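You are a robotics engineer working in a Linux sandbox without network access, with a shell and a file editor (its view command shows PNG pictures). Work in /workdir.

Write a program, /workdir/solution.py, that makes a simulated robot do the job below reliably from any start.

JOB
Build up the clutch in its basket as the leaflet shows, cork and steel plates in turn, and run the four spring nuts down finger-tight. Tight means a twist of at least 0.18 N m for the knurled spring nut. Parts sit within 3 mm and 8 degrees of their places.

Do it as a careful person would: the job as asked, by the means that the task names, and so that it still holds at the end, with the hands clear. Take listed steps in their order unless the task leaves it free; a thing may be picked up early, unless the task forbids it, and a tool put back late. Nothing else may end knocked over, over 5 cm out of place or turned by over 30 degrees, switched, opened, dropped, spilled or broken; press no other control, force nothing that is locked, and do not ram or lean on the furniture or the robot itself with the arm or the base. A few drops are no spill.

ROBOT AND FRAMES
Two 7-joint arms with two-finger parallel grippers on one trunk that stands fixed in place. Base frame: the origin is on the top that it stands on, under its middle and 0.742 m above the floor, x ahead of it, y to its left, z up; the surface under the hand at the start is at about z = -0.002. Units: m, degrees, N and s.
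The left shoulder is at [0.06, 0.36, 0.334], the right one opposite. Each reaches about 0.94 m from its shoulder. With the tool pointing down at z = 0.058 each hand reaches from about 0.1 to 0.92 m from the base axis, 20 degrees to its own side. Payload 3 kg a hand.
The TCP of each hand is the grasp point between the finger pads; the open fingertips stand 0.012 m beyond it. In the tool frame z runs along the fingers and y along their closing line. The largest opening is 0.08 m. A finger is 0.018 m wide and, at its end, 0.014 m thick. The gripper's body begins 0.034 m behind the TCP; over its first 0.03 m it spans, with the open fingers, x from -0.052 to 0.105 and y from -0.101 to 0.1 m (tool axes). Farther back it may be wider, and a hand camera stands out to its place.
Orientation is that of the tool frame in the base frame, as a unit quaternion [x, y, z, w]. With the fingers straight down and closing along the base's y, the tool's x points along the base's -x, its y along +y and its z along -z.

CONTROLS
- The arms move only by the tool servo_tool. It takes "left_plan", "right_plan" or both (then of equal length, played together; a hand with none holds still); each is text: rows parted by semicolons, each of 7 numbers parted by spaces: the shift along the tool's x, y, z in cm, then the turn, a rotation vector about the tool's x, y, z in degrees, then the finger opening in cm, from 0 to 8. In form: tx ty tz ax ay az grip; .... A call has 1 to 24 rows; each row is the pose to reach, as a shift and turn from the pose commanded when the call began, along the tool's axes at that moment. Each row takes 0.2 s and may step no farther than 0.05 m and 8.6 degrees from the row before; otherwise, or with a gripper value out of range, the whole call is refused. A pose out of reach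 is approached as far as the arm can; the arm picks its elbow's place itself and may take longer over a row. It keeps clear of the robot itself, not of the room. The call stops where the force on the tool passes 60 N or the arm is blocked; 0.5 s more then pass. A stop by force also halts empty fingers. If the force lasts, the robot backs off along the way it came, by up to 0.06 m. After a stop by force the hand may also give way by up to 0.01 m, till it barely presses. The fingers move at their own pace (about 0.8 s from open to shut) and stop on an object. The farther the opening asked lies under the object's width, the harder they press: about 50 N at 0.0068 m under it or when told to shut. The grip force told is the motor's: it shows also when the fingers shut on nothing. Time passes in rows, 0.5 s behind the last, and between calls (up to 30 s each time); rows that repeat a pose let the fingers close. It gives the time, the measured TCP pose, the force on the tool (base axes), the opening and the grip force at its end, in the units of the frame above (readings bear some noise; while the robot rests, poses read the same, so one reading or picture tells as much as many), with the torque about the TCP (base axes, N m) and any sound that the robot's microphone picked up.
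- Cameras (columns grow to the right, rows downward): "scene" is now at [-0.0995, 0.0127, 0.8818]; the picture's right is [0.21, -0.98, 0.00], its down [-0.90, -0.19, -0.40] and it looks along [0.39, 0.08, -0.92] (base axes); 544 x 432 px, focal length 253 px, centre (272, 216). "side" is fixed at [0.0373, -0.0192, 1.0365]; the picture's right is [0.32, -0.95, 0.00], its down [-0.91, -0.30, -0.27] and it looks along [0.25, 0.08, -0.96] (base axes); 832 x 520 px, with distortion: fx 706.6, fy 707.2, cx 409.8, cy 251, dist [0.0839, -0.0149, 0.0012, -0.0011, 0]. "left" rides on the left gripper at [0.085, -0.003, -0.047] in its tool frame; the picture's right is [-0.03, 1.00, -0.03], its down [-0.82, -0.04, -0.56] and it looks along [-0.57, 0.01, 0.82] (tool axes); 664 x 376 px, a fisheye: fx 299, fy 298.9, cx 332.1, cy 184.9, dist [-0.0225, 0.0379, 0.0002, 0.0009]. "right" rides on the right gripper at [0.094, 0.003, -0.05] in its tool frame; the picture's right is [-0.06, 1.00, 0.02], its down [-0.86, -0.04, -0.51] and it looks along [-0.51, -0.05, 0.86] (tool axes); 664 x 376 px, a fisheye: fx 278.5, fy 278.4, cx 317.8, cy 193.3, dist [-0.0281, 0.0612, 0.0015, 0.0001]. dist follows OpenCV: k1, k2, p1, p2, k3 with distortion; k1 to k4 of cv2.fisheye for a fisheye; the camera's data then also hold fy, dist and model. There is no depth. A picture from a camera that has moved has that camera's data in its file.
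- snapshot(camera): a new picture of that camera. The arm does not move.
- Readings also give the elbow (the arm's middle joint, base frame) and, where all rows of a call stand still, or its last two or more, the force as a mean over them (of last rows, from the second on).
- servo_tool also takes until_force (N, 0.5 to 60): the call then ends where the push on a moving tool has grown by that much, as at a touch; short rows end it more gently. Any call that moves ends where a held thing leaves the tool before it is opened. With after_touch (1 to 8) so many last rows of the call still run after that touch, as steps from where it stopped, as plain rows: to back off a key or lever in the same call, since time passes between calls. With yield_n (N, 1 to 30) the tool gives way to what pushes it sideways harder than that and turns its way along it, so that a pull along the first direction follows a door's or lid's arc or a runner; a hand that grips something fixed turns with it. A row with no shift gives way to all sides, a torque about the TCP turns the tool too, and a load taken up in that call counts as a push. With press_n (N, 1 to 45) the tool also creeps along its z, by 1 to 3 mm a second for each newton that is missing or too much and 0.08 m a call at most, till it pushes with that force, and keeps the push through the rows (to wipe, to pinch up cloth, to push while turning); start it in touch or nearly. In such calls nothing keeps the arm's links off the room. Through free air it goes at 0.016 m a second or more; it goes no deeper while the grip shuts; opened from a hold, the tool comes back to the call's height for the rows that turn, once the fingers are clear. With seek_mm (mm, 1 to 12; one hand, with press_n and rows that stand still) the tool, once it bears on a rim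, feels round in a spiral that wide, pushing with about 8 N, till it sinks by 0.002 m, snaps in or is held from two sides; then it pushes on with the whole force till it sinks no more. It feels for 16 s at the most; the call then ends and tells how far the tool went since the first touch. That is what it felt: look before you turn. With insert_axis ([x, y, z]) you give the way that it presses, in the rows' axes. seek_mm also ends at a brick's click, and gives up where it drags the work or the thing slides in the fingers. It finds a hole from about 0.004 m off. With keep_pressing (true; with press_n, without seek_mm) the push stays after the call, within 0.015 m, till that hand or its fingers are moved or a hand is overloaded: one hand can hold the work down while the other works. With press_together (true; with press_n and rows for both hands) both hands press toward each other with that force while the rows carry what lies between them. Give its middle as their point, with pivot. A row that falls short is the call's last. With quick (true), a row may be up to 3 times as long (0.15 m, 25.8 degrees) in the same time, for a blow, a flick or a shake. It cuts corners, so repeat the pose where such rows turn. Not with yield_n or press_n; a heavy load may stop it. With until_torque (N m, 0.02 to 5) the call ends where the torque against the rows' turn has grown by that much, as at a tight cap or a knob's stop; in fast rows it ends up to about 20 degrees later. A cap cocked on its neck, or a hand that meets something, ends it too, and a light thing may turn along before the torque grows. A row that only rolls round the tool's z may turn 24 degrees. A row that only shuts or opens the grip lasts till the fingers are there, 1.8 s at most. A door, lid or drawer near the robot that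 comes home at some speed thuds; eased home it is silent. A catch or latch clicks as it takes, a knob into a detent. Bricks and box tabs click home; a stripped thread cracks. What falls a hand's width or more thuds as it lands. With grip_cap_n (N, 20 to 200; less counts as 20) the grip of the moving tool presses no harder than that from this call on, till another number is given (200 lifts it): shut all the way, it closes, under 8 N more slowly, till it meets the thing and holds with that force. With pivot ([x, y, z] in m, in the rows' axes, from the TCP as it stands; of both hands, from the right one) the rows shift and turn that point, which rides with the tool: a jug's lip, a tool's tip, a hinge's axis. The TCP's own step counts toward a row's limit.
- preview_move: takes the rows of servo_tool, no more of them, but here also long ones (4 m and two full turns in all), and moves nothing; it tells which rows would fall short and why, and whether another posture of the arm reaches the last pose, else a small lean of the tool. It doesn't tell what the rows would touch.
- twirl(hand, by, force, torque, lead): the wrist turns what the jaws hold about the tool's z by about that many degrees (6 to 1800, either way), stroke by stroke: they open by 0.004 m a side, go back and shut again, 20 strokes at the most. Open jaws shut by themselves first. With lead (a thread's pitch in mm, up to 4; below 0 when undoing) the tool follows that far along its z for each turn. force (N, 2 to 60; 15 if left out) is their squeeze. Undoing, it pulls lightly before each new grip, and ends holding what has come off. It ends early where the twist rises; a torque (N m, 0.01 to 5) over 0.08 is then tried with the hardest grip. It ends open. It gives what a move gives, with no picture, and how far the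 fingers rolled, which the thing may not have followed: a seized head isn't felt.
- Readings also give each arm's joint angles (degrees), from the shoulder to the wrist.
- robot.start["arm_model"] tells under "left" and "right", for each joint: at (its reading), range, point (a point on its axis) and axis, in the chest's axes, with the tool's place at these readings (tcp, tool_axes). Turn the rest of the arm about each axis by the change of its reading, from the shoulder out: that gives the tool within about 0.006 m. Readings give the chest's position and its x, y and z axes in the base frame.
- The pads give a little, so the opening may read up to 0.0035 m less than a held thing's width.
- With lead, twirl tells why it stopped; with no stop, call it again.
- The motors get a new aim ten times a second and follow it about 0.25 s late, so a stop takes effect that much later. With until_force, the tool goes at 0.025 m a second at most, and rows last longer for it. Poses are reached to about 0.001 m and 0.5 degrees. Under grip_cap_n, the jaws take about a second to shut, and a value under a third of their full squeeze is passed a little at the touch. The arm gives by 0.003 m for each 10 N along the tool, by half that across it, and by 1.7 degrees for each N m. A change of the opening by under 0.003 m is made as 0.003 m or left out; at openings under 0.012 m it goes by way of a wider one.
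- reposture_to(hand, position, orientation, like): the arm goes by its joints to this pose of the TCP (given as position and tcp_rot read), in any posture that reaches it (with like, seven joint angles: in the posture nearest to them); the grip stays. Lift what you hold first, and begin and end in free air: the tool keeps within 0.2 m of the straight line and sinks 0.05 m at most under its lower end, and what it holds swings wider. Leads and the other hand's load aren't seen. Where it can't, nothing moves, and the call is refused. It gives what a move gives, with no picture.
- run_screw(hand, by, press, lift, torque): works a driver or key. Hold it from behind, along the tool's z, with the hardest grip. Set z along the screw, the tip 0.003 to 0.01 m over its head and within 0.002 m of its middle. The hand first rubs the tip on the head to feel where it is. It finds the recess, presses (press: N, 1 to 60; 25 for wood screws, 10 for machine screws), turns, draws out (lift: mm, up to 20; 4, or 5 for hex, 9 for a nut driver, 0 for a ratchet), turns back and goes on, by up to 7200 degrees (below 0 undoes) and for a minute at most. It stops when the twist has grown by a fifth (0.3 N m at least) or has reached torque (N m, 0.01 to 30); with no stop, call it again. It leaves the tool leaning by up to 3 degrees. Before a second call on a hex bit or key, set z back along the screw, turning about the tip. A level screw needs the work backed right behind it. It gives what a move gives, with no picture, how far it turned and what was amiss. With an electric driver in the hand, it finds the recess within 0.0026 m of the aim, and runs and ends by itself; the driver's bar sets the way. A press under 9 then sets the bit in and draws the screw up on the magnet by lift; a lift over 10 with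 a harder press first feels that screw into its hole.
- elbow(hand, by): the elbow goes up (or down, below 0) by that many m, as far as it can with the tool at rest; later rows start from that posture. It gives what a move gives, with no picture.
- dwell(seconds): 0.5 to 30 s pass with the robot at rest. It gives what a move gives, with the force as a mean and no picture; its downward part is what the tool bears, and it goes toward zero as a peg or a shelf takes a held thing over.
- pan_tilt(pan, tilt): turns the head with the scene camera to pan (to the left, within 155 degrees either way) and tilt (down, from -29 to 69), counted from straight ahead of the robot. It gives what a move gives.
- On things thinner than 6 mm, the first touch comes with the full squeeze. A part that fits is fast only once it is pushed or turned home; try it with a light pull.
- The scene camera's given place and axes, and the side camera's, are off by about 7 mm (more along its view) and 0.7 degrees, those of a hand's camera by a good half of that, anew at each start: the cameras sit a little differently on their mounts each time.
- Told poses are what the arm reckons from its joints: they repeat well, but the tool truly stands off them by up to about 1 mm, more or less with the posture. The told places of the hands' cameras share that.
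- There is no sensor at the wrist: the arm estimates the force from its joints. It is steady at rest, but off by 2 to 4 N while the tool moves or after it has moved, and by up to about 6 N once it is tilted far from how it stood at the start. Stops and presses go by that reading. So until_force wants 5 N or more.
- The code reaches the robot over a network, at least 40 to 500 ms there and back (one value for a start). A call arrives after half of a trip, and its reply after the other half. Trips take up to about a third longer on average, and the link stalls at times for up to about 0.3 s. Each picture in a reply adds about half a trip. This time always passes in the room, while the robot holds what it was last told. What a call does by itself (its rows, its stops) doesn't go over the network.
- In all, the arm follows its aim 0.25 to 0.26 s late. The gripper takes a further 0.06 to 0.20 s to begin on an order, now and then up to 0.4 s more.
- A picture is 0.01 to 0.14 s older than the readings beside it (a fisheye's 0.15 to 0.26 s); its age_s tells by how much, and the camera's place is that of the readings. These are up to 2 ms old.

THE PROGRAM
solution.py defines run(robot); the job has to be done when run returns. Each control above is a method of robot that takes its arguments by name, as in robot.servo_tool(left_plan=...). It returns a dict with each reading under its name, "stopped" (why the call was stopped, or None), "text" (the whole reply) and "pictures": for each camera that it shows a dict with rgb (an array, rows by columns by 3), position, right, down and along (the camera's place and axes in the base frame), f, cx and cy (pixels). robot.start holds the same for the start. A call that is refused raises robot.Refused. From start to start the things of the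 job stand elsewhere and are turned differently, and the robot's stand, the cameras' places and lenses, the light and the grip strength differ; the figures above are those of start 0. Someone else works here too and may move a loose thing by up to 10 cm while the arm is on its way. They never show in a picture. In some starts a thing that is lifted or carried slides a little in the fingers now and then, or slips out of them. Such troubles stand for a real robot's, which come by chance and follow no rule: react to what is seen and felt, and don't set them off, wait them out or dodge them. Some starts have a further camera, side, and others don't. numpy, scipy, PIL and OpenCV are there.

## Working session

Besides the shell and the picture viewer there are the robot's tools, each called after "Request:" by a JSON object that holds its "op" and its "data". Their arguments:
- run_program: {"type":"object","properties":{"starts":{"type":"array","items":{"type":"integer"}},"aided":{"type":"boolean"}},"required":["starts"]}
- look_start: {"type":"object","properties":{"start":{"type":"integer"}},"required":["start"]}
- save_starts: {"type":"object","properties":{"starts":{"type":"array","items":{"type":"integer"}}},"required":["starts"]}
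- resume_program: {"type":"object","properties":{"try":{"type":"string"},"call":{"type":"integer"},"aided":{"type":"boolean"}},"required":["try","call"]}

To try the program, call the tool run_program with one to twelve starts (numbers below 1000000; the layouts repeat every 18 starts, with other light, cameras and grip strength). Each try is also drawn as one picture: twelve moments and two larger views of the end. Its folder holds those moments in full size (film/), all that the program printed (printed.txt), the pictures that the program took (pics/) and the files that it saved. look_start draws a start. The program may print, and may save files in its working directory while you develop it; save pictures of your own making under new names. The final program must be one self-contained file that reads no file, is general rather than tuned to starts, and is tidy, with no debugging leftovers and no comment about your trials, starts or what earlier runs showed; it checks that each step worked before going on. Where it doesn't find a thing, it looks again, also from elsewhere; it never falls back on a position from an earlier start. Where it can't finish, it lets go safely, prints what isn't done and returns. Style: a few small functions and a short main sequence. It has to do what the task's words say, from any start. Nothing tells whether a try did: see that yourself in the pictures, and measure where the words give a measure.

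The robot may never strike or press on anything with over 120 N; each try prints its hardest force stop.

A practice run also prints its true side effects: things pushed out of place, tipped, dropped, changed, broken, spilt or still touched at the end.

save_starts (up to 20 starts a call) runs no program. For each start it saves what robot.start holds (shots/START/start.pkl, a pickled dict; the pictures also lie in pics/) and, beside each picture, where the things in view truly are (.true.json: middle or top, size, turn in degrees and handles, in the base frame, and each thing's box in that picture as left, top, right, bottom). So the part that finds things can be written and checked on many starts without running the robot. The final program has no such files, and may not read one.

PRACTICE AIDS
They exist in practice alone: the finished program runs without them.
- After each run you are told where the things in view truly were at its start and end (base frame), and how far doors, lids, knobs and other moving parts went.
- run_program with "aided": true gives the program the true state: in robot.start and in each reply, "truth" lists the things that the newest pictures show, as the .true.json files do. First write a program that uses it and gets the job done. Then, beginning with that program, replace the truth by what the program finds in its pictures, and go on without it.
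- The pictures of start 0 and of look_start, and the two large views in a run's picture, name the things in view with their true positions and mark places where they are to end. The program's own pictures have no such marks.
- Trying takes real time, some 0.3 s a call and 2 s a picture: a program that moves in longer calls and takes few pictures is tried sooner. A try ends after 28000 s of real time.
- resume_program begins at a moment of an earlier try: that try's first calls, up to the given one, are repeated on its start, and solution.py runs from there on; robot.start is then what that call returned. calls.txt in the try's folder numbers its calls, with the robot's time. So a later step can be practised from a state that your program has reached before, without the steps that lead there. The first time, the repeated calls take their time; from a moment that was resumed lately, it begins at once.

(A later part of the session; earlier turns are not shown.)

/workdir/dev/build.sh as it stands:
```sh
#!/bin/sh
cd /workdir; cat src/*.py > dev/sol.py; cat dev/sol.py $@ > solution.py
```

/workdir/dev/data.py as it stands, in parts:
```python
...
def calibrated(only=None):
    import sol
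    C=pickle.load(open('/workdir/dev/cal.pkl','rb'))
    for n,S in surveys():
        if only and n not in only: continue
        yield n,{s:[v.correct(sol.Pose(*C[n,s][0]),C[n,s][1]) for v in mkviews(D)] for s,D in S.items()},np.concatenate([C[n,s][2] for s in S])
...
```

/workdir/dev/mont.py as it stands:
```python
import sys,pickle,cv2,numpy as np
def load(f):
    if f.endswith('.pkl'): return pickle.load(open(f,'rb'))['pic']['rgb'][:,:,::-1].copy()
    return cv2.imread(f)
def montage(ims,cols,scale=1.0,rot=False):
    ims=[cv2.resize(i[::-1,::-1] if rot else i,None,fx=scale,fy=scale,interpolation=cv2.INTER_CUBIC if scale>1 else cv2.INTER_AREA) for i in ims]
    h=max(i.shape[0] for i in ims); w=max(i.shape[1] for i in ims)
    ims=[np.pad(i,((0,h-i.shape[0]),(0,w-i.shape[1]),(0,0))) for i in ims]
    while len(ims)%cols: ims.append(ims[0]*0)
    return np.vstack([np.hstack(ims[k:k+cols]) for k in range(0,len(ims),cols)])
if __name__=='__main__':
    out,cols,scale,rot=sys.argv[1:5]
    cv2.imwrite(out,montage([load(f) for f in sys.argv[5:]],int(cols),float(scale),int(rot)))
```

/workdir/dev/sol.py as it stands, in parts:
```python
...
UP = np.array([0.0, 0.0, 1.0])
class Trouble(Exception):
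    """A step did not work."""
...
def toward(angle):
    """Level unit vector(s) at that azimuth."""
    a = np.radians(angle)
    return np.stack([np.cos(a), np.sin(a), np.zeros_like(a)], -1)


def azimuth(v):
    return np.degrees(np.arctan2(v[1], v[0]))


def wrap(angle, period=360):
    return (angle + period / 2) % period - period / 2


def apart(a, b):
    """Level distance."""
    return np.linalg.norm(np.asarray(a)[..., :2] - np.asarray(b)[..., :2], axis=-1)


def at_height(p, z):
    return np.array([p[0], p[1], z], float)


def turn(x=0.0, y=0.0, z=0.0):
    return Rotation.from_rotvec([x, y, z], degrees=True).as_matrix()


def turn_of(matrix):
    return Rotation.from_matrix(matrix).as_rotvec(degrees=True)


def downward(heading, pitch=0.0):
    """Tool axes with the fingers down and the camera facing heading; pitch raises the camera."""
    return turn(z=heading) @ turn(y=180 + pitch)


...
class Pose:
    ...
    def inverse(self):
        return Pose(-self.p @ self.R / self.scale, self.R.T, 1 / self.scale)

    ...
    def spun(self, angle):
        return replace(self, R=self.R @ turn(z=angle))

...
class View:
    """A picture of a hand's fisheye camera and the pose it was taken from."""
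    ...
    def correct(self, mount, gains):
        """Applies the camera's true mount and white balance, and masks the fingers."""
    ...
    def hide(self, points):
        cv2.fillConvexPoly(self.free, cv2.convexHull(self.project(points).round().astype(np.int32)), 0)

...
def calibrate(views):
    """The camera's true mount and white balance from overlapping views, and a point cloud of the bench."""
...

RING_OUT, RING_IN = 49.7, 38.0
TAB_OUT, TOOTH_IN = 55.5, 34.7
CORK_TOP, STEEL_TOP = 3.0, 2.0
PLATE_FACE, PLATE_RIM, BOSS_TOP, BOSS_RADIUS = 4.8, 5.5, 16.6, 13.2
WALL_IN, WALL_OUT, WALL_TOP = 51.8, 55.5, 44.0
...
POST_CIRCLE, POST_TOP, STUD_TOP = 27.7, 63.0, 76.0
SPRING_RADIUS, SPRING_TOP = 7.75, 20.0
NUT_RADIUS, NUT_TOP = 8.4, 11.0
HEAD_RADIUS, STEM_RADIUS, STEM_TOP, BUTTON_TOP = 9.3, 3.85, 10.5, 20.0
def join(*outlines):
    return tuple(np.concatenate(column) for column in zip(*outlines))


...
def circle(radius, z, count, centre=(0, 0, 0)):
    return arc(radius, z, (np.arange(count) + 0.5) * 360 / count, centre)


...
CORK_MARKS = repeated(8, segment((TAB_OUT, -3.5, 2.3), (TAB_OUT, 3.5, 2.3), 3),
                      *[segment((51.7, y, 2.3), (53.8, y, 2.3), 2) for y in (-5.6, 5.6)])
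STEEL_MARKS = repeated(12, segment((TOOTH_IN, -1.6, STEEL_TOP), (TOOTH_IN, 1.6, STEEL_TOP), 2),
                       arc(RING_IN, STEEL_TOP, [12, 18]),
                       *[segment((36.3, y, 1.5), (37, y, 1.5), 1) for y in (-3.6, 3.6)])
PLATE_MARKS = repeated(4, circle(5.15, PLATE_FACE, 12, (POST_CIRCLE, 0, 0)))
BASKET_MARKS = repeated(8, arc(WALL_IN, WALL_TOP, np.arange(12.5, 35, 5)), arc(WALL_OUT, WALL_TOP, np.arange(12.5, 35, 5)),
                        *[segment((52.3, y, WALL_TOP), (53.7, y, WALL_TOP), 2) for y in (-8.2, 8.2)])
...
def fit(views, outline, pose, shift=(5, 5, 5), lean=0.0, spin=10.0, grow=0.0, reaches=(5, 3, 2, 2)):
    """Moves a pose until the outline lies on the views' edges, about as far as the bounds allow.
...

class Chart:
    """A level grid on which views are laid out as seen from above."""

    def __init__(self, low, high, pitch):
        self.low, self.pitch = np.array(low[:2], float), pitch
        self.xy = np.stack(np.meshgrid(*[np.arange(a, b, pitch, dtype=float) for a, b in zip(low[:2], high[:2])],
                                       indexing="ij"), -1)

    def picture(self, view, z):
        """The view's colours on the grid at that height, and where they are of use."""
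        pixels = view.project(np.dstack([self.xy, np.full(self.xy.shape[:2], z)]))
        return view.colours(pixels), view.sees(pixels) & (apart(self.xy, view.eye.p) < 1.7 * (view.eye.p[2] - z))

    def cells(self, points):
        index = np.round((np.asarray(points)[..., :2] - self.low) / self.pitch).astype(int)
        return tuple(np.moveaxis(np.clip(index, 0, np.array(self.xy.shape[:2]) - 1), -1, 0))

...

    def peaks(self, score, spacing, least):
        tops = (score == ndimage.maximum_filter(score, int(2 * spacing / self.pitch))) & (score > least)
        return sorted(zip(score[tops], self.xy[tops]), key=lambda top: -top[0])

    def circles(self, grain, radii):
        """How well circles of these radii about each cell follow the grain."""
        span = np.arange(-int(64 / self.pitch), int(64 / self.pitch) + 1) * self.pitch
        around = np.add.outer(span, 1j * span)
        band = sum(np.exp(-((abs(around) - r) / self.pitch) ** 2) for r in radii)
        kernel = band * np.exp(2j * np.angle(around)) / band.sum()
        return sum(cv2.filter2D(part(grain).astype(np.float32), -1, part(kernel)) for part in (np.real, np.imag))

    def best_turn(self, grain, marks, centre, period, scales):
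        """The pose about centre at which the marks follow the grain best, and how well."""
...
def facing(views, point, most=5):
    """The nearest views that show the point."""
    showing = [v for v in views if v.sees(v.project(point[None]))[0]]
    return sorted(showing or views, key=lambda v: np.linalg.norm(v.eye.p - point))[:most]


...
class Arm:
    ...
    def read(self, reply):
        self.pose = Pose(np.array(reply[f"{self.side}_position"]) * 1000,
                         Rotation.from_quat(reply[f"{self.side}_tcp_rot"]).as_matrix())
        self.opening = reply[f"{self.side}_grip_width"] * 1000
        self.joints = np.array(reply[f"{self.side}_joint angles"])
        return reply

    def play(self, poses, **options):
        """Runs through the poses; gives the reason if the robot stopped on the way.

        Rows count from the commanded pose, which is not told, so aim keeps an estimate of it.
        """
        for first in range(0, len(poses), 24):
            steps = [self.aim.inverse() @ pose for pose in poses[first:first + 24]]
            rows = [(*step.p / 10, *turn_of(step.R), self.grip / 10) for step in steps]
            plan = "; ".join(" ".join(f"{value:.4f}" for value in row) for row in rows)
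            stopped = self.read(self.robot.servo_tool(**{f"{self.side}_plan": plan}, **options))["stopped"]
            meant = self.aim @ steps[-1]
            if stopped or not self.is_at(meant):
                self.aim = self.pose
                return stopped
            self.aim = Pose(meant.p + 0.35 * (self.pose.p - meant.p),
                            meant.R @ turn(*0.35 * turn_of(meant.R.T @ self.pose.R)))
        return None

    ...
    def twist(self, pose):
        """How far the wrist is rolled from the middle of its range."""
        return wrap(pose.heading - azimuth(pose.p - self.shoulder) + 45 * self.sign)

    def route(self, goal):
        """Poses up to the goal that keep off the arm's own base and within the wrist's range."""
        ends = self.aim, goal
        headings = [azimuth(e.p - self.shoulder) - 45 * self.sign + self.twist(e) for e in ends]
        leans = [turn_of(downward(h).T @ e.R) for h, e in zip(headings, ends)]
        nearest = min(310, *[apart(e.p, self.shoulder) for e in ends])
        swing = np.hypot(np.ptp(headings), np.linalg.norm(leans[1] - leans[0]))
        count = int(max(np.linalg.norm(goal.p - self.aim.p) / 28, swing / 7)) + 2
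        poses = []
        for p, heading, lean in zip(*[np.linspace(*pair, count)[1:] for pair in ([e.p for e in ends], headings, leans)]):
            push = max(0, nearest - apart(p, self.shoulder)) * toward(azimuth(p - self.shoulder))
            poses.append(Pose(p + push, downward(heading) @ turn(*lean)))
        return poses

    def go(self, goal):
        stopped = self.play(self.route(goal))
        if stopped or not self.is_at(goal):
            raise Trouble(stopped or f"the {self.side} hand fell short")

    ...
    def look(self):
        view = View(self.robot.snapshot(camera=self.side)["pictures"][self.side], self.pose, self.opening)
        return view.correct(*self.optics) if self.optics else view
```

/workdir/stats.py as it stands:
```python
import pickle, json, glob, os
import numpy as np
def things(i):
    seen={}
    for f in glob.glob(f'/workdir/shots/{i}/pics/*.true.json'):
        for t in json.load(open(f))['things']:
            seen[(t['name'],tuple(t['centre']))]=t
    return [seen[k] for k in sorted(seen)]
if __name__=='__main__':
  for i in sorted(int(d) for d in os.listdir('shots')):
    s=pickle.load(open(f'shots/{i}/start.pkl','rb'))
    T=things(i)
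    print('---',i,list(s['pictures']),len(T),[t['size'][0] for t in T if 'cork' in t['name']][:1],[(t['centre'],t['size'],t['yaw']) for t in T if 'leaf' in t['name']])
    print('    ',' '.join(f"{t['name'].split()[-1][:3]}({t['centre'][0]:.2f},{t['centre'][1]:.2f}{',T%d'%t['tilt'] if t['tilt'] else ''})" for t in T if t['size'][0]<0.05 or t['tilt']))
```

View /workdir/v/a.png

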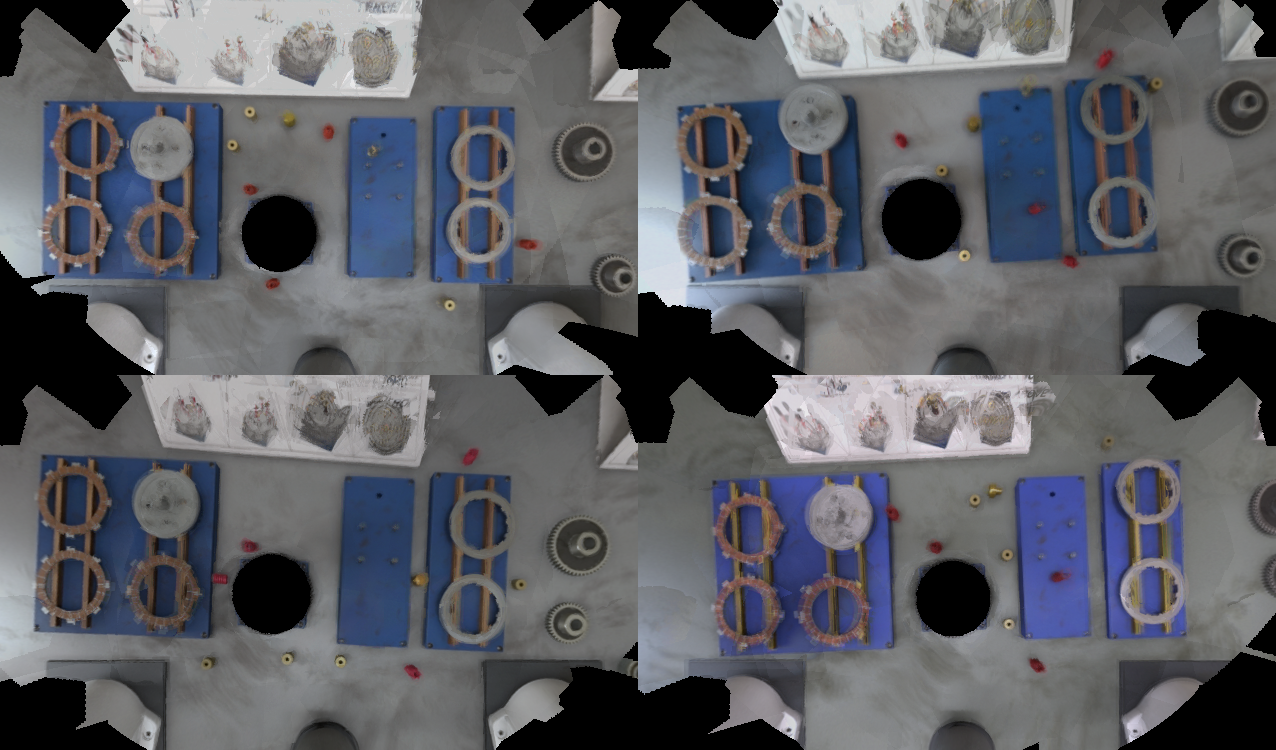

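```bash
cd /workdir/dev; cat > t5.py <<'E'
from data import *
from sol import *
import time
K=pickle.load(open('kit.pkl','rb')); ims=[]
def tints(colours):
    r,g,b=np.moveaxis(colours,-1,0)
    warm=(r-b)/(r+b+20)
    return np.clip(np.stack([(warm-.05)/.08,((r-g)/(r+g+20)-.15)/.1,(-warm-.12)/.1],-1),0,1)
def vote(chart,views,z):
    total,count=0,0
    for v in views:
        c,g=chart.picture(v,z); total=total+tints(c)*g[...,None]; count=count+g
    return total/np.maximum(count,2.5)[...,None]
for n,VV,cloud in calibrated():
    views=VV['left']+VV['right']; B=Pose(*K[n][-1][1:]); chart=Chart((20,-500),(620,520),2); T=things(n); t0=time.time()
    for v in views: v.hide(B(np.r_[circle(57,WALL_TOP,16)[0],circle(60,15,16)[0]]))
    r=np.hypot(*np.mgrid[-10:11,-10:11])*2; S=[];R=[]; zs=(6,11,16,21,26)
    for z in zs:
        t=vote(chart,views,B.p[2]+z); w=t[...,0]
        if z==11: blue=t[...,2]
        w=w-ndimage.grey_opening(w,size=(19,1))
        w=ndimage.convolve(w,(r<7)/(r<7).sum())
        S.append(w-.5*ndimage.maximum_filter(w,footprint=(r>17)&(r<20))); R.append(ndimage.uniform_filter(t[...,1],5))
    best=np.argmax(S,0); line=''; hit=0
    for sc,xy in chart.peaks(np.max(S,0),12,.2):
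        if any(apart(xy,k[1])<58*k[3] for k in K[n][:-1]): continue
        c=chart.cells(xy); t=min(T,key=lambda t:apart(np.array(t['centre'])*1000,xy)); d=apart(np.array(t['centre'])*1000,xy); hit+=d<8
        line+=' %s%d/%d(%.0f,%.0f)'%(t['name'][0],sc*100,R[best[c]][c]*10,d,B.p[2]+zs[best[c]]-t['centre'][2]*1000) if d<8 else ' -%d%s'%(sc*100,xy.astype(int))
    c=cloud[(cloud[:,2]>B.p[2]+35)&(cloud[:,0]>B.p[0]+120)&(cloud[:,0]<800)&(abs(cloud[:,1]-B.p[1])<300)]
    x=np.array([np.median(c[:,0]-.7*c[:,2]),0,.7]); A=np.c_[np.ones(len(c)),c[:,1:]]
    x=least_squares(lambda x:A@x-c[:,0],x,loss='cauchy',f_scale=3).x; inl=c[abs(A@x-c[:,0])<6]
    L=[t for t in T if 'clutch pack' in t['name']][0]; lc=np.array(L['centre'])*1000
    print(n,hit,line,'| leaf',len(c),len(inl),'%.0f %.1f %.2f'%(x@[1,lc[1],B.p[2]]-lc[0]+L['size'][1]*500,np.degrees(-x[1])-L['yaw']-90,x[2]),round(time.time()-t0,1))
E
python t5.py
```

```text
0 9  k93/0(1,-0) k92/0(2,-0) b91/0(0,6) c90/9(1,1) k90/0(1,6) c89/9(1,1) c87/8(2,6) k87/0(1,-0) -85[ 306 -264] -84[438 258] -78[ 190 -262] c78/9(1,1) -75[ 310 -216] -74[ 424 -266] -70[ 192 -214] -52[316 254] -45[ 418 -216] -31[ 482 -500] -28[526 -82] -27[582 230] -26[542 -68] -26[188 210] -26[488 -74] -23[ 470 -480] -23[508 -88] -22[508 -54] -20[522 148] | leaf 2615 2600 -3 -0.0 0.57 2.2
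2 9  k96/0(1,0) k92/0(1,0) k91/0(2,0) k91/0(1,0) c91/9(1,0) c89/9(1,0) c86/9(2,0) -84[ 182 -302] b77/0(2,5) -75[ 188 -254] c74/9(0,0) -38[558  80] -32[ 518 -254] -30[ 560 -156] -30[600 -58] -29[618 -54] -28[ 500 -232] -28[ 178 -442] -27[544 -26] -24[ 564 -130] -24[ 156 -450] -21[ 578 -110] | leaf 1747 1734 -3 0.4 0.58 1.7
4 9  k94/0(0,1) k92/0(1,1) c92/10(0,4) c92/9(2,6) k91/0(1,1) b91/1(0,6) -89[ 184 -314] c88/9(1,1) c79/9(1,1) k77/0(1,1) -72[496 176] -37[242 156] -34[ 526 -222] -33[578 122] -31[602 124] -31[478 130] -31[268 298] -30[372 190] -30[ 502 -198] -28[ 574 -116] -26[ 618 -132] -24[ 604 -110] -24[ 296 -326] -23[578 -88] -22[618 -58] -20[562   8] | leaf 1766 1737 -4 0.5 0.58 1.7
19 8  c92/9(2,2) k91/0(1,2) k89/0(1,2) c87/8(0,2) c86/9(0,2) b86/0(2,2) k85/0(1,2) -84[ 156 -118] -77[ 218 -322] -73[440 164] -72[442 212] k63/0(2,2) -39[574 212] -35[586  98] -28[550 -54] -27[532 -60] -27[528 144] -27[554  46] -27[192 296] -26[512 -50] -24[528 252] -21[582 146] -21[316 198] -20[584  38] | leaf 1655 1633 -2 -0.0 0.58 1.9
21 9  k98/0(2,5) k95/0(0,1) b90/0(1,6) k86/0(4,6) c85/9(2,6) c83/9(1,1) c82/8(1,-0) k74/0(2,6) c69/9(4,-4) -63[ 334 -500] -46[618 180] -37[208 200] -32[ 564 -122] -32[ 564 -106] -31[554 106] -31[578 106] -31[ 540 -108] -29[ 596 -104] -27[192 348] -26[618  20] -25[ 586 -122] -22[568 -88] -22[ 558 -500] -20[550 218] | leaf 1676 1632 -2 0.4 0.58 1.8
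23 9  k96/0(0,1) k93/0(2,1) k89/0(1,1) -86[ 260 -358] c82/10(4,7) k81/0(1,1) c81/9(2,7) b80/0(2,7) -78[468 134] -78[ 496 -292] c76/9(7,12) c76/9(1,2) -58[ 502 -344] -51[452 282] -51[ 576 -152] -45[618 -50] -37[ 380 -346] -30[462 184] -30[574  50] -29[618 108] -27[ 618 -156] -25[618 -70] -24[ 552 -152] -24[324 326] -22[600 -34] | leaf 1373 1363 -3 0.0 0.58 1.7
24 9  k91/0(2,5) c86/8(1,5) b84/0(4,10) c83/7(1,0) c83/9(1,-1) c82/8(1,-1) k80/0(1,0) k76/0(2,0) -72[490 142] -70[490 190] k63/0(1,0) -47[ 588 -152] -42[ 562 -152] -37[ 616 -174] -34[592  66] -30[ 618 -152] -28[594 186] -28[618 -22] -25[618  62] -25[618 -52] -24[242 278] -23[366 138] -20[594 164] | leaf 1264 1238 -4 -0.3 0.57 1.8
26 9  c90/9(3,5) k89/0(1,-0) c88/9(1,-0) k86/0(3,5) k84/0(3,5) b79/0(5,10) -79[ 422 -332] c78/9(1,-0) c70/8(1,-0) -54[ 250 -500] k48/0(1,-0) -34[584 138] -28[562  36] -27[ 522 -160] -26[ 524 -146] -23[576 -64] -23[ 304 -272] -23[ 506 -144] -21[398 194] -21[592 -46] -20[618  18] | leaf 1422 1363 -4 -0.0 0.59 1.8
28 9  k95/0(1,0) c90/9(1,0) c85/9(2,-1) -80[ 498 -244] k77/0(1,0) b77/0(0,5) k76/0(1,5) c73/9(3,5) c71/9(3,5) k66/0(2,0) -59[ 490 -196] -58[ 366 -250] -48[ 572 -466] -39[618 236] -38[618 108] -35[568 -48] -32[ 618 -484] -32[618 158] -31[546 -52] -30[556 156] -27[592  38] -27[618  58] -25[590 -60] -25[616 266] -24[618 204] | leaf 1533 1523 -3 -0.1 0.58 1.8
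29 9  c88/8(1,1) k88/0(1,-0) k87/0(1,6) c85/8(1,1) c83/9(1,1) k80/0(0,-0) b68/0(4,6) c67/8(1,1) -67[446 272] k65/0(1,5) -60[ 474 -254] -59[ 330 -488] -51[318 264] -47[618 254] -45[618 120] -38[ 520 -500] -36[554 -74] -35[446 224] -30[552 168] -23[524 -58] -22[548 -52] -21[590  54] -21[558 296] -20[586 156] | leaf 1666 1611 -3 -0.4 0.56 1.9
30 8  k92/0(1,-0) c89/9(1,8) k88/0(3,5) c87/7(1,5) c87/8(1,-0) b84/0(4,-1) c75/9(2,-1) k58/0(3,-0) -58[ 320 -500] -54[244 322] -54[240 372] -49[282 108] -48[ 564 -166] -34[618 104] -33[568 154] -33[492 220] -29[568  46] -28[ 538 -150] -27[618 -50] -23[592 -68] -22[602 -46] | leaf 1409 1389 -3 0.1 0.58 1.8
32 9  k93/0(1,6) k92/0(2,6) c89/9(2,-0) k89/0(1,1) b88/0(1,6) c88/8(1,1) c80/9(0,1) k80/0(2,1) -73[ 480 -224] c72/9(3,11) -72[ 484 -176] -66[ 360 -212] -65[ 302 -478] -52[588 166] -40[ 514 -464] -40[566 -36] -36[618  78] -36[618 272] -32[542 -28] -26[598 250] -26[ 288 -500] -26[ 316 -500] -23[412 298] | leaf 1103 1080 -3 -0.2 0.58 1.8
33 9  b94/0(1,5) c91/9(1,3) k90/0(0,0) -85[ 440 -260] -85[462 216] c85/9(1,0) c84/8(1,5) -83[468 264] k80/0(5,5) -78[ 310 -254] c78/10(1,0) k67/0(2,0) k66/0(1,0) -54[ 294 -500] -47[ 432 -208] -32[ 146 -500] -25[ 518 -112] -24[ 534 -106] -24[600 172] -23[498 -96] -22[562 -94] -22[618 178] -21[556  -6] -20[616  58] -20[574  96] | leaf 2065 2054 -3 -0.3 0.58 1.7
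35 9  k93/0(0,5) k93/0(2,5) c91/10(2,3) b88/0(1,5) c87/9(1,5) c87/8(2,5) k81/0(1,0) c79/6(1,5) k77/0(1,0) -69[ 202 -280] -58[ 324 -500] -47[ 330 -240] -42[ 536 -126] -39[ 210 -232] -29[ 176 -410] -28[618  34] -27[564 100] -26[ 516 -110] -25[234 234] -24[ 148 -398] -22[584 -12] -22[ 142 -414] -21[544 -92] -20[586 222] -20[580 198] | leaf 1883 1848 -3 0.7 0.57 1.8
37 8  c93/9(1,7) k92/0(1,2) k90/0(1,2) k89/0(1,2) -85[ 218 -320] b85/0(3,-2) c84/9(3,2) -84[ 154 -118] c83/9(0,2) -82[444 212] -82[ 218 -272] -82[442 164] k67/0(2,2) -40[532 146] -33[574  52] -33[580 104] -31[576 212] -30[536 -48] -29[524 236] -28[536 -60] -26[514 -50] -25[556  40] -21[194 296] -21[592 148] | leaf 1202 1169 -2 -0.0 0.57 1.7
```

```bash
cd /workdir
cat >> src/30_models.py <<'E'
@dataclass(frozen=True, eq=False)
class Kind:
    """A sort of part. The jaws close across span (from its axis), with their tips at level."""
    name: str
    outline: object
    radius: float
    height: float
    span: tuple
    level: float
    period: float = 15
    marks: tuple = None

    @property
    def width(self):
        return self.span[1] - self.span[0]


CORK = Kind("cork plate", cork_outline, TAB_OUT, CORK_TOP, (37.0, TAB_OUT), -2.0, 45, CORK_MARKS)
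STEEL = Kind("steel plate", steel_outline, RING_OUT, STEEL_TOP, (TOOTH_IN, RING_OUT), -2.0, 30, STEEL_MARKS)
PLATE = Kind("pressure plate", plate_outline, RING_OUT, PLATE_RIM, (-BOSS_RADIUS, BOSS_RADIUS), 7.5, 90, PLATE_MARKS)
BUTTON = Kind("thrust button", button_outline, HEAD_RADIUS, BUTTON_TOP, (-HEAD_RADIUS, HEAD_RADIUS), 12.5)
SPRING = Kind("spring", spring_outline, SPRING_RADIUS, SPRING_TOP, (-SPRING_RADIUS, SPRING_RADIUS), 9.0)
NUT = Kind("spring nut", nut_outline, NUT_RADIUS, NUT_TOP, (-NUT_RADIUS, NUT_RADIUS), 3.5)


@dataclass(eq=False)
class Part:
    kind: Kind
    pose: Pose

    @property
    def middle(self):
        return self.pose([0, 0, self.kind.height / 2])

    def hull(self):
        return self.pose(np.concatenate([circle(self.kind.radius, z, 24)[0] for z in (0, self.kind.height)]))


E
python - <<'E'
s=open('src/40_fit.py').read()
s=s.replace('''class Chart:''','''def tints(colours):
    """How warm, how red and how blue each colour is, from 0 to 1."""
    red, green, blue = np.moveaxis(colours, -1, 0)
    warmth, redness = (red - blue) / (red + blue + 20), (red - green) / (red + green + 20)
    return np.clip([(warmth - 0.05) / 0.08, (redness - 0.15) / 0.1, (-warmth - 0.12) / 0.1], 0, 1)


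class Chart:''')
s=s.replace('''    def peaks(''','''    def vote(self, views, z):
        """The tints at that height, averaged over the views."""
        total, count = 0, 0
        for view in views:
            colours, good = self.picture(view, z)
            total, count = total + good * tints(colours), count + good
        return total / np.maximum(count, 2.5)

    def peaks(''')
open('src/40_fit.py','w').write(s)
E
cat > src/45_find.py <<'E'
# ---------------------------------------------------------------- finding things

BENCH_AREA = (20, -500), (620, 520)


def find_basket(views, cloud):
    """The basket's pose: on the table top, with a post on its x axis, at the kit's scale."""
    chart = Chart(*BENCH_AREA, 1.5)
    racked = np.median(cloud[abs(cloud[:, 2] - 15) < 35, 2])
    grain = chart.grain(views, racked)
    scale = max(np.arange(0.92, 1.15, 0.02), key=lambda k: sum(
        score for score, _ in chart.peaks(chart.circles(grain, [RING_IN * k, RING_OUT * k]), 60, 0)[:5]))
    table = racked - RAIL_TOP - CORK_TOP
    grain = chart.grain(views, table + WALL_TOP * scale)
    rounds = chart.peaks(chart.circles(grain, [WALL_IN * scale, WALL_OUT * scale]), 60, 0)[:4]
    pose, score = max((chart.best_turn(grain, BASKET_MARKS, at_height(xy, table), 45, [scale]) for _, xy in rounds), key=by_score)
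    if score < 0.25:
        raise Trouble("the basket is not in sight")
    return max((fit(facing(views, pose.p, 10), basket_outline, pose.spun(a), grow=0.03) for a in (0, 45, 90, 135)), key=by_score)[0]


class Leaflet:
    """The slanted sheet behind the work."""

    def __init__(self, cloud, basket):
        x, y, z = (cloud - basket.p).T
        points = cloud[(x > 120) & (x < 550) & (abs(y) < 300) & (z > 35)]
        self.slant = np.array([np.median(points[:, 0] - 0.6 * points[:, 2]), 0, 0.6])
        self.slant = least_squares(lambda slant: self.gap(points, slant), self.slant, loss="cauchy", f_scale=3).x
        self.ends = np.percentile(points[abs(self.gap(points)) < 6, 1], [1, 99]) + [-30, 30]

    def gap(self, points, slant=None):
        """How far the points lie in front of its plane."""
        slant = self.slant if slant is None else slant
        return slant[0] + points[..., 1:] @ slant[1:] - points[..., 0]

    def covers(self, point):
        return self.gap(point) < 0 and self.ends[0] < point[1] < self.ends[1]


def find_plates(views, basket):
    """The loose cork, steel and pressure plates."""
    chart, found = Chart(*BENCH_AREA, 1.5), []
    for z in basket.p[2] + np.array([21.5]):
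        grain = chart.grain(views, z)
        for _, xy in chart.peaks(chart.circles(grain, basket.scale * np.array([RING_IN, RING_OUT])), 30, 0.25):
            turns = {kind: chart.best_turn(grain, kind.marks, at_height(xy, z - 2.5), kind.period, [basket.scale])
                     for kind in (CORK, STEEL, PLATE)}
            kind = max(turns, key=lambda kind: turns[kind][1])
            pose, support = fit(facing(views, at_height(xy, z), 8), kind.outline, turns[kind][0])
            if support > 0.45:
                found.append(Part(kind, pose))
    return found


def find_spots(views, basket):
    """Small red or golden things, as rough guesses of springs and nuts."""
    chart, scores, reds = Chart(*BENCH_AREA, 2), [], []
    levels = basket.p[2] + np.arange(6, 27, 5)
    distance = np.hypot(*np.mgrid[-10:11, -10:11]) * chart.pitch
    for z in levels:
        warm, red, _ = chart.vote(views, z)
        warm = ndimage.convolve(warm - ndimage.grey_opening(warm, size=(19, 1)), (distance < 7) / (distance < 7).sum())
        scores.append(warm - 0.5 * ndimage.maximum_filter(warm, footprint=abs(distance - 18.5) < 1.5))
        reds.append(ndimage.uniform_filter(red, 5))
    spots = []
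    for _, xy in chart.peaks(np.max(scores, 0), 12, 0.35):
        layer = np.argmax([score[chart.cells(xy)] for score in scores])
        kind = SPRING if reds[layer][chart.cells(xy)] > 0.4 else NUT
        spots.append(Part(kind, Pose(at_height(xy, levels[layer] - kind.height / 2), scale=basket.scale)))
    return spots


def fixture_heights(chart, views, basket, parts):
    """A height map of the blue racks and tray with their rails and pegs, and of the basket."""
    slabs = ndimage.binary_opening(chart.vote(views, basket.p[2] + 11)[2] > 0.5, iterations=1)
    slabs = ndimage.binary_fill_holes(ndimage.binary_closing(slabs, iterations=2))
    raised = slabs & (chart.vote(views, basket.p[2] + RAIL_TOP)[2] < 0.4)
    under_parts = np.any([apart(chart.xy, part.middle) < part.kind.radius * basket.scale + 3 for part in parts], 0)
    end = np.round(33 * toward(wrap(basket.heading, 90))[1::-1]).astype(int)
    line = cv2.line(np.zeros((67, 67), np.uint8), 33 - end, 33 + end, 1)
    covered = (slabs | under_parts) & (chart.vote(views, basket.p[2] + RAIL_TOP)[2] < 0.4)
    rails = ndimage.binary_opening(covered, line)
    heights = np.select([raised & ~under_parts, rails, slabs], [PEG_TOP, RAIL_TOP, TRAY_TOP], 0.0)
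    towers = [(0 * UP, 66, 22), (0 * UP, WALL_OUT, WALL_TOP + 2), (0 * UP, BOSS_RADIUS, 67)]
    for centre, radius, top in towers + [(POST_CIRCLE * toward(a), 9, STUD_TOP) for a in range(0, 360, 90)]:
        heights[apart(chart.xy, basket(centre)) < radius * basket.scale] = top * basket.scale
    return basket.p[2] + heights


E
cat > src/50_arm.py <<'E'
# ---------------------------------------------------------------- arms

TIP = 12.0
WIDE_OPEN = 80.0


def grid(xs, ys, zs):
    return np.array(list(itertools.product(xs, ys, zs)), float)


HAND_BODY = np.concatenate([grid(np.linspace(-30, 30, 7), np.linspace(-101, 101, 21), [-34]),
                            grid([-52, -41], np.linspace(-40, 40, 9), [-56]),
                            grid(np.linspace(40, 103, 8), np.linspace(-20, 20, 5), [-42])])


def hand_points(opening, closed):
    """The underside of the hand, with the room that its fingers sweep as they close."""
    fingers = [grid([-9, -3, 3, 9], np.linspace(closed / 2, opening / 2 + 14, 6), [TIP]),
               grid([-9, 9], [opening / 2 + 17], [-6]), grid([-9, 9], [opening / 2 + 28], [-20])]
    return np.concatenate([HAND_BODY, *fingers, *[finger * [1, -1, 1] for finger in fingers]])


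def lifted(pose, z):
    return replace(pose, p=at_height(pose.p, max(z, pose.p[2])))


class OutOfReach(Trouble):
    """The arm fell short of a pose."""


class Arm:
    def __init__(self, robot, side):
        self.robot, self.side = robot, side
        self.sign = 1 if side == "left" else -1
        self.shoulder = np.array([60.0, 360.0 * self.sign, 0.0])
        self.rest = Pose(np.array([270.0, 620.0 * self.sign, 380.0]), downward(45 * self.sign))
        self.grip, self.optics, self.load = WIDE_OPEN, None, None
        self.call(lambda: robot.start)

    def call(self, control, **arguments):
        """Uses a control that moves the arm; gives the reason if it stopped early."""
        try:
            reply = control(**arguments)
        except self.robot.Refused as refusal:
            raise OutOfReach(str(refusal)) from refusal
        self.aim = self.pose = Pose(np.array(reply[f"{self.side}_position"]) * 1000,
                                    Rotation.from_quat(reply[f"{self.side}_tcp_rot"]).as_matrix())
        self.opening = reply[f"{self.side}_grip_width"] * 1000
        self.joints = np.array(reply[f"{self.side}_joint angles"])
        return reply.get("stopped")

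    def plan(self, poses):
        steps = [self.aim.inverse() @ pose for pose in poses]
        rows = [(*step.p / 10, *turn_of(step.R), self.grip / 10) for step in steps]
        return {f"{self.side}_plan": "; ".join(" ".join(f"{value:.4f}" for value in row) for row in rows)}

    def play(self, poses, **options):
        """Runs through the poses; gives the reason if the robot stopped on the way.

        Rows count from the commanded pose, which is not told, so aim keeps an estimate of it.
        """
        for first in range(0, len(poses), 24):
            *_, meant = batch = poses[first:first + 24]
            stopped = self.call(self.robot.servo_tool, **self.plan(batch), **options)
            if self.load and self.opening < 3:
                lost, self.load = self.load, None
                raise Trouble(f"the {lost.kind.name} slipped out")
            if stopped or not self.is_at(meant):
                return stopped
            self.aim = Pose(meant.p + 0.35 * (self.pose.p - meant.p), meant.R @ turn(*0.35 * turn_of(meant.R.T @ self.pose.R)))
        return None

    def is_at(self, goal):
        return np.linalg.norm(self.pose.p - goal.p) < 5 and angle_between(self.pose, goal) < 2.5

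    def twist(self, pose):
        """How far the wrist is rolled from the middle of its range."""
        return wrap(pose.heading - azimuth(pose.p - self.shoulder) + 45 * self.sign)

    def strain(self, pose):
        """How awkward a pose is for this arm."""
        reach = apart(pose([0, 0, -210]), self.shoulder)
        return max(0, 315 - reach, reach - 775) + reach / 300 + (self.twist(pose) / 110) ** 6

    def route(self, start, goal):
        """Poses up to the goal that keep off the arm's own base and within the wrist's range."""
        ends = start, goal
        headings = [azimuth(e.p - self.shoulder) - 45 * self.sign + self.twist(e) for e in ends]
        leans = [turn_of(downward(h).T @ e.R) for h, e in zip(headings, ends)]
        nearest = min(320, *[apart(e.p, self.shoulder) for e in ends])
        swing = np.hypot(np.ptp(headings), np.linalg.norm(leans[1] - leans[0]))
        count = int(max(np.linalg.norm(goal.p - start.p) / (18 if self.load else 28), swing / 7)) + 2
        poses = []
        for p, heading, lean in zip(*[np.linspace(*pair, count)[1:] for pair in ([start.p, goal.p], headings, leans)]):
            push = max(0, nearest - apart(p, self.shoulder)) * toward(azimuth(p - self.shoulder))
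            poses.append(Pose(p + push, downward(heading) @ turn(*lean)))
        return poses

    def reaches(self, goal):
        return "fall short" not in self.robot.preview_move(**self.plan([goal]))["text"]

    def go(self, goal, **options):
        stopped = self.play(self.route(self.aim, goal), **options)
        if stopped:
            raise Trouble(stopped)
        if not self.is_at(goal):
            raise OutOfReach(f"the {self.side} hand fell short")

    def reposture(self, goal):
        """Goes to a pose with the elbow upright; over many moves it wanders off."""
        like = [-azimuth(goal.p - self.shoulder), 10, 0, 140, 0, 30, self.twist(goal) - 45 * self.sign]
        self.call(self.robot.reposture_to, hand=self.side, position=(goal.p / 1000).tolist(),
                  orientation=Rotation.from_matrix(goal.R).as_quat().tolist(), like=[float(angle) for angle in like])

    def settle(self, goal):
        """Reaches a pose gently, and as finely as the arm's steps of a millimetre allow."""
        self.go(goal, until_force=12)
        for allowed in (0.4, 0.5, 0.6, 0.7):
            if abs(self.pose.p - goal.p).max() < allowed:
                break
            self.play([goal])

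    def feel(self, z):
        """Sinks to that height or until it touches; gives how far above it the hand stays."""
        count = int(np.clip((self.aim.p[2] - z) / 1.5, 1, 24))
        self.play([replace(self.aim, p=p) for p in np.linspace(self.aim.p, at_height(self.aim.p, z), count + 1)[1:]], until_force=7)
        return self.pose.p[2] - z

    def rise(self, z):
        if self.aim.p[2] < z - 2:
            self.go(lifted(self.aim, z))

    def jaws(self, opening, **options):
        self.grip = float(np.clip(opening, 0, WIDE_OPEN))
        self.play([self.aim] * 2, **options)

    def look(self):
        view = View(self.robot.snapshot(camera=self.side)["pictures"][self.side], self.pose, self.opening)
        return view.correct(*self.optics) if self.optics else view


E
cat > src/60_bench.py <<'E'
# ---------------------------------------------------------------- the bench

# Places and hand angles (x, y, z, heading, pitch) from which the left arm overlooks the bench.
TOUR = [(380, 320, 250, 0, 22), (340, 200, 220, 70, 10), (300, 80, 250, 0, 15), (330, 30, 200, -150, 5),
        (300, 0, 220, -90, 0), (280, -200, 220, -90, 10), (330, 30, 160, 0, -15), (280, 50, 150, -45, 5),
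        (280, 50, 150, 45, 5)]


class Bench:
    """What is known of the work place, and how the arms get around in it."""

    def __init__(self, robot):
        self.arms = [Arm(robot, "left"), Arm(robot, "right")]
        self.chart = Chart(*BENCH_AREA, 2)
        self.basket = self.leaflet = self.fixtures = None
        self.parts = []

    @property
    def clear_height(self):
        return self.basket([0, 0, STUD_TOP])[2] + 40

    def park(self, arm):
        if not arm.is_at(arm.rest):
            arm.rise(250 if self.basket else 400)
            self.swing(arm, arm.rest)

    def swing(self, arm, goal):
        """A move through free air, by the joints if the straight way is barred."""
        try:
            arm.go(goal)
            if max(abs(arm.joints[[2, 4]])) < 35:
                return
        except OutOfReach:
            pass
        high = lifted(goal, goal.p[2] + 70 * (goal.p[2] < 200))
        arm.play(arm.route(arm.aim, lifted(arm.aim, min(high.p[2], 260))))
        arm.reposture(high)
        arm.go(goal)

    def travel(self, arm, goal):
        """Takes the hand over the goal, passing high enough to keep off the leaflet."""
        self.park(self.other(arm))
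        outline = np.concatenate([HAND_BODY, arm.load.hull()]) if arm.load else HAND_BODY
        for z in self.clear_height + np.array([0, 40, 90, 150]):
            if all(self.leaflet.gap(pose(outline)).min() > 15 for pose in arm.route(lifted(arm.aim, z), lifted(goal, z))):
                break
        arm.rise(z)
        self.swing(arm, lifted(goal, z))
        if z > self.clear_height:
            arm.go(lifted(goal, self.clear_height), until_force=12)

    def other(self, arm):
        return self.arms[arm is self.arms[0]]

    def survey(self):
        """Looks over the whole bench with both hand cameras and lists the loose parts."""
        views, clouds = [], []
        for arm in self.arms[::-1]:
            self.park(self.other(arm))
            self.park(arm)
            arm.grip, taken = WIDE_OPEN, []
            for x, y, z, heading, pitch in TOUR:
                self.swing(arm, Pose(np.array([x, y * arm.sign, z], float), downward(heading * arm.sign, pitch)))
                taken.append(arm.look())
            if not arm.optics:
                *arm.optics, cloud = calibrate(taken)
                taken = [view.correct(*arm.optics) for view in taken]
                clouds.append(cloud)
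            views += taken
        if not self.basket:
            self.basket = find_basket(views, np.concatenate(clouds))
            self.leaflet = Leaflet(np.concatenate(clouds), self.basket)
        self.take_stock(views)

    def take_stock(self, views):
        plates = find_plates(views, self.basket)
        for view in views:
            view.hide(self.basket(join(circle(57, WALL_TOP, 16), circle(60, 15, 16))[0]))
        spots = [spot for spot in find_spots(views, self.basket) if not self.leaflet.covers(spot.middle)
                 and all(apart(spot.middle, plate.middle) > 55 for plate in plates)]
        self.parts = sorted(plates + spots, key=lambda part: apart(part.middle, self.basket.p))
        self.fixtures = fixture_heights(self.chart, views, self.basket, self.parts)

    def crowding(self, poses, outline):
        """For each pose, how near the outline comes to things on the bench and to the robot's own posts."""
        heights = self.fixtures.copy()
        for part in self.parts:
            covered = apart(self.chart.xy, part.middle) < apart(part.hull(), part.middle).max() + 1
            heights[covered] = np.maximum(heights[covered], part.hull()[:, 2].max())
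        points = np.array([pose(outline) for pose in poses])
        cost = 3 * np.maximum(12 - self.leaflet.gap(points).min(1), 0)
        for size, weight in ((1, 8), (3, 2), (5, 0.7), (9, 0.2)):
            depth = ndimage.maximum_filter(heights, size)[self.chart.cells(points)] + 1 - points[..., 2]
            cost += weight * np.clip(depth.max(1), 0, 6)
        for post, room in [(arm.shoulder, 190) for arm in self.arms] + [((30, 0), 100)]:
            cost += 0.1 * np.maximum(room - apart(points, post).min(1), 0)
        return cost

    def approach(self, poses, costs, arms=None):
        """Brings a hand over the cheapest pose that it can reach; gives the arm and that pose's number."""
        arms = arms or self.arms
        table = np.array([costs + [arm.strain(pose) for pose in poses] + arm.is_at(arm.rest) for arm in arms])
        for _ in range(10):
            which, number = np.unravel_index(np.argmin(table), table.shape)
            try:
                self.travel(arms[which], poses[number])
                if arms[which].reaches(poses[number]):
                    return arms[which], number
            except OutOfReach:
                pass
            table[which] += [30 * np.exp(-angle_between(pose, poses[number]) / 25) for pose in poses]
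        raise Trouble("no hand gets there")

    def look_at(self, point, count=3):
        """Views of a point from close by and from different sides."""
        poses = [Pose(at_height(point - 10 * toward(heading), max(self.clear_height, point[2] + 70)), downward(heading))
                 for heading in range(0, 360, 15)]
        costs, views, arms = self.crowding(poses, HAND_BODY), [], None
        for _ in range(count):
            for arm in self.arms:
                arm.grip = WIDE_OPEN
            arm, number = self.approach(poses, costs, arms)
            views.append(arm.look())
            away = np.array([angle_between(pose, poses[number]) for pose in poses])
            costs, arms = costs + np.maximum(70 - away, 0) / 2 + away / 100, [arm]
        return views


E
python - <<'E'
s=open('src/10_head.py').read()
s+='''def angle_between(a, b):
    return np.linalg.norm(turn_of(a.R.T @ b.R))


def by_score(result):
    return result[-1]


'''
open('src/10_head.py','w').write(s)
s=open('src/30_models.py').read()
s=s.replace("RING_OUT, RING_IN = 49.7, 38.0","TRAY_TOP, RAIL_TOP, PEG_TOP = 15.0, 19.0, 22.0\nRING_OUT, RING_IN = 49.7, 38.0")
open('src/30_models.py','w').write(s)
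E
dev/build.sh; cd dev; cat > t6.py <<'E'
from data import *
from sol import *
import time
ims=[]
for n,VV,cloud in calibrated():
    views=VV['left']+VV['right']; t0=time.time()
    b=object.__new__(Bench); b.chart=Chart(*BENCH_AREA,2); b.basket=find_basket(views,cloud); b.leaflet=Leaflet(cloud,b.basket); b.take_stock(views)
    print(n,round(wrap(b.basket.heading),1),''.join(p.kind.name[0].upper() if p.kind.marks else 'sn'[p.kind is NUT] for p in b.parts),round(time.time()-t0,1))
    im=cv2.applyColorMap(np.clip((b.fixtures-b.basket.p[2])*9,0,255).astype(np.uint8),cv2.COLORMAP_TURBO)
    for p in b.parts: cv2.circle(im,tuple(int(c) for c in b.chart.cells(p.middle)[::-1]),int(p.kind.radius/2*b.basket.scale),(255,255,255),1)
    if n in (0,21,33,37,4,26): ims.append(im[::-1,::-1])
cv2.imwrite('/workdir/v/a.png',montage(ims,3))
E
python t6.py
```

```text
0 179.1 CssnnsCnnnPnnnnSCCnSnnns 6.1
2 175.7 CnnssCnsPnnsSCnSCn 6.1
4 173.0 ssnnnnCPnnsnnSCCnSs 5.6
19 2.7 snnnsssnCPnnnSCCnSn 6.0
21 3.9 nnsnnsCPsnnSCSCsnn 5.9
23 4.0 nnnsnCPnsnnCSCsSnnnnns 6.1
24 1.1 nssnsnnCnnsPnnSCCS 5.9
26 173.3 nssnnCnPnnCSSsCnnnsn 6.3
28 4.8 nnsssCnnPnnSCnSnnCnnsn 6.2
29 2.2 snssCsnnnPnnnnSCCnSnnnn 6.4
30 -0.6 nsssnnCnsPnnSCSnCnn 6.2
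32 175.4 nnnsCsnPssCSCnSnsnssnnn 6.5
33 177.6 ssnnnCPnnsnnCSnCnnSnsnn 6.7
35 175.9 ssnnnsCPnsnnSCnnnSCnnnnn 6.6
37 2.3 snnnsssCnPnnnSCCnSn 6.4
```

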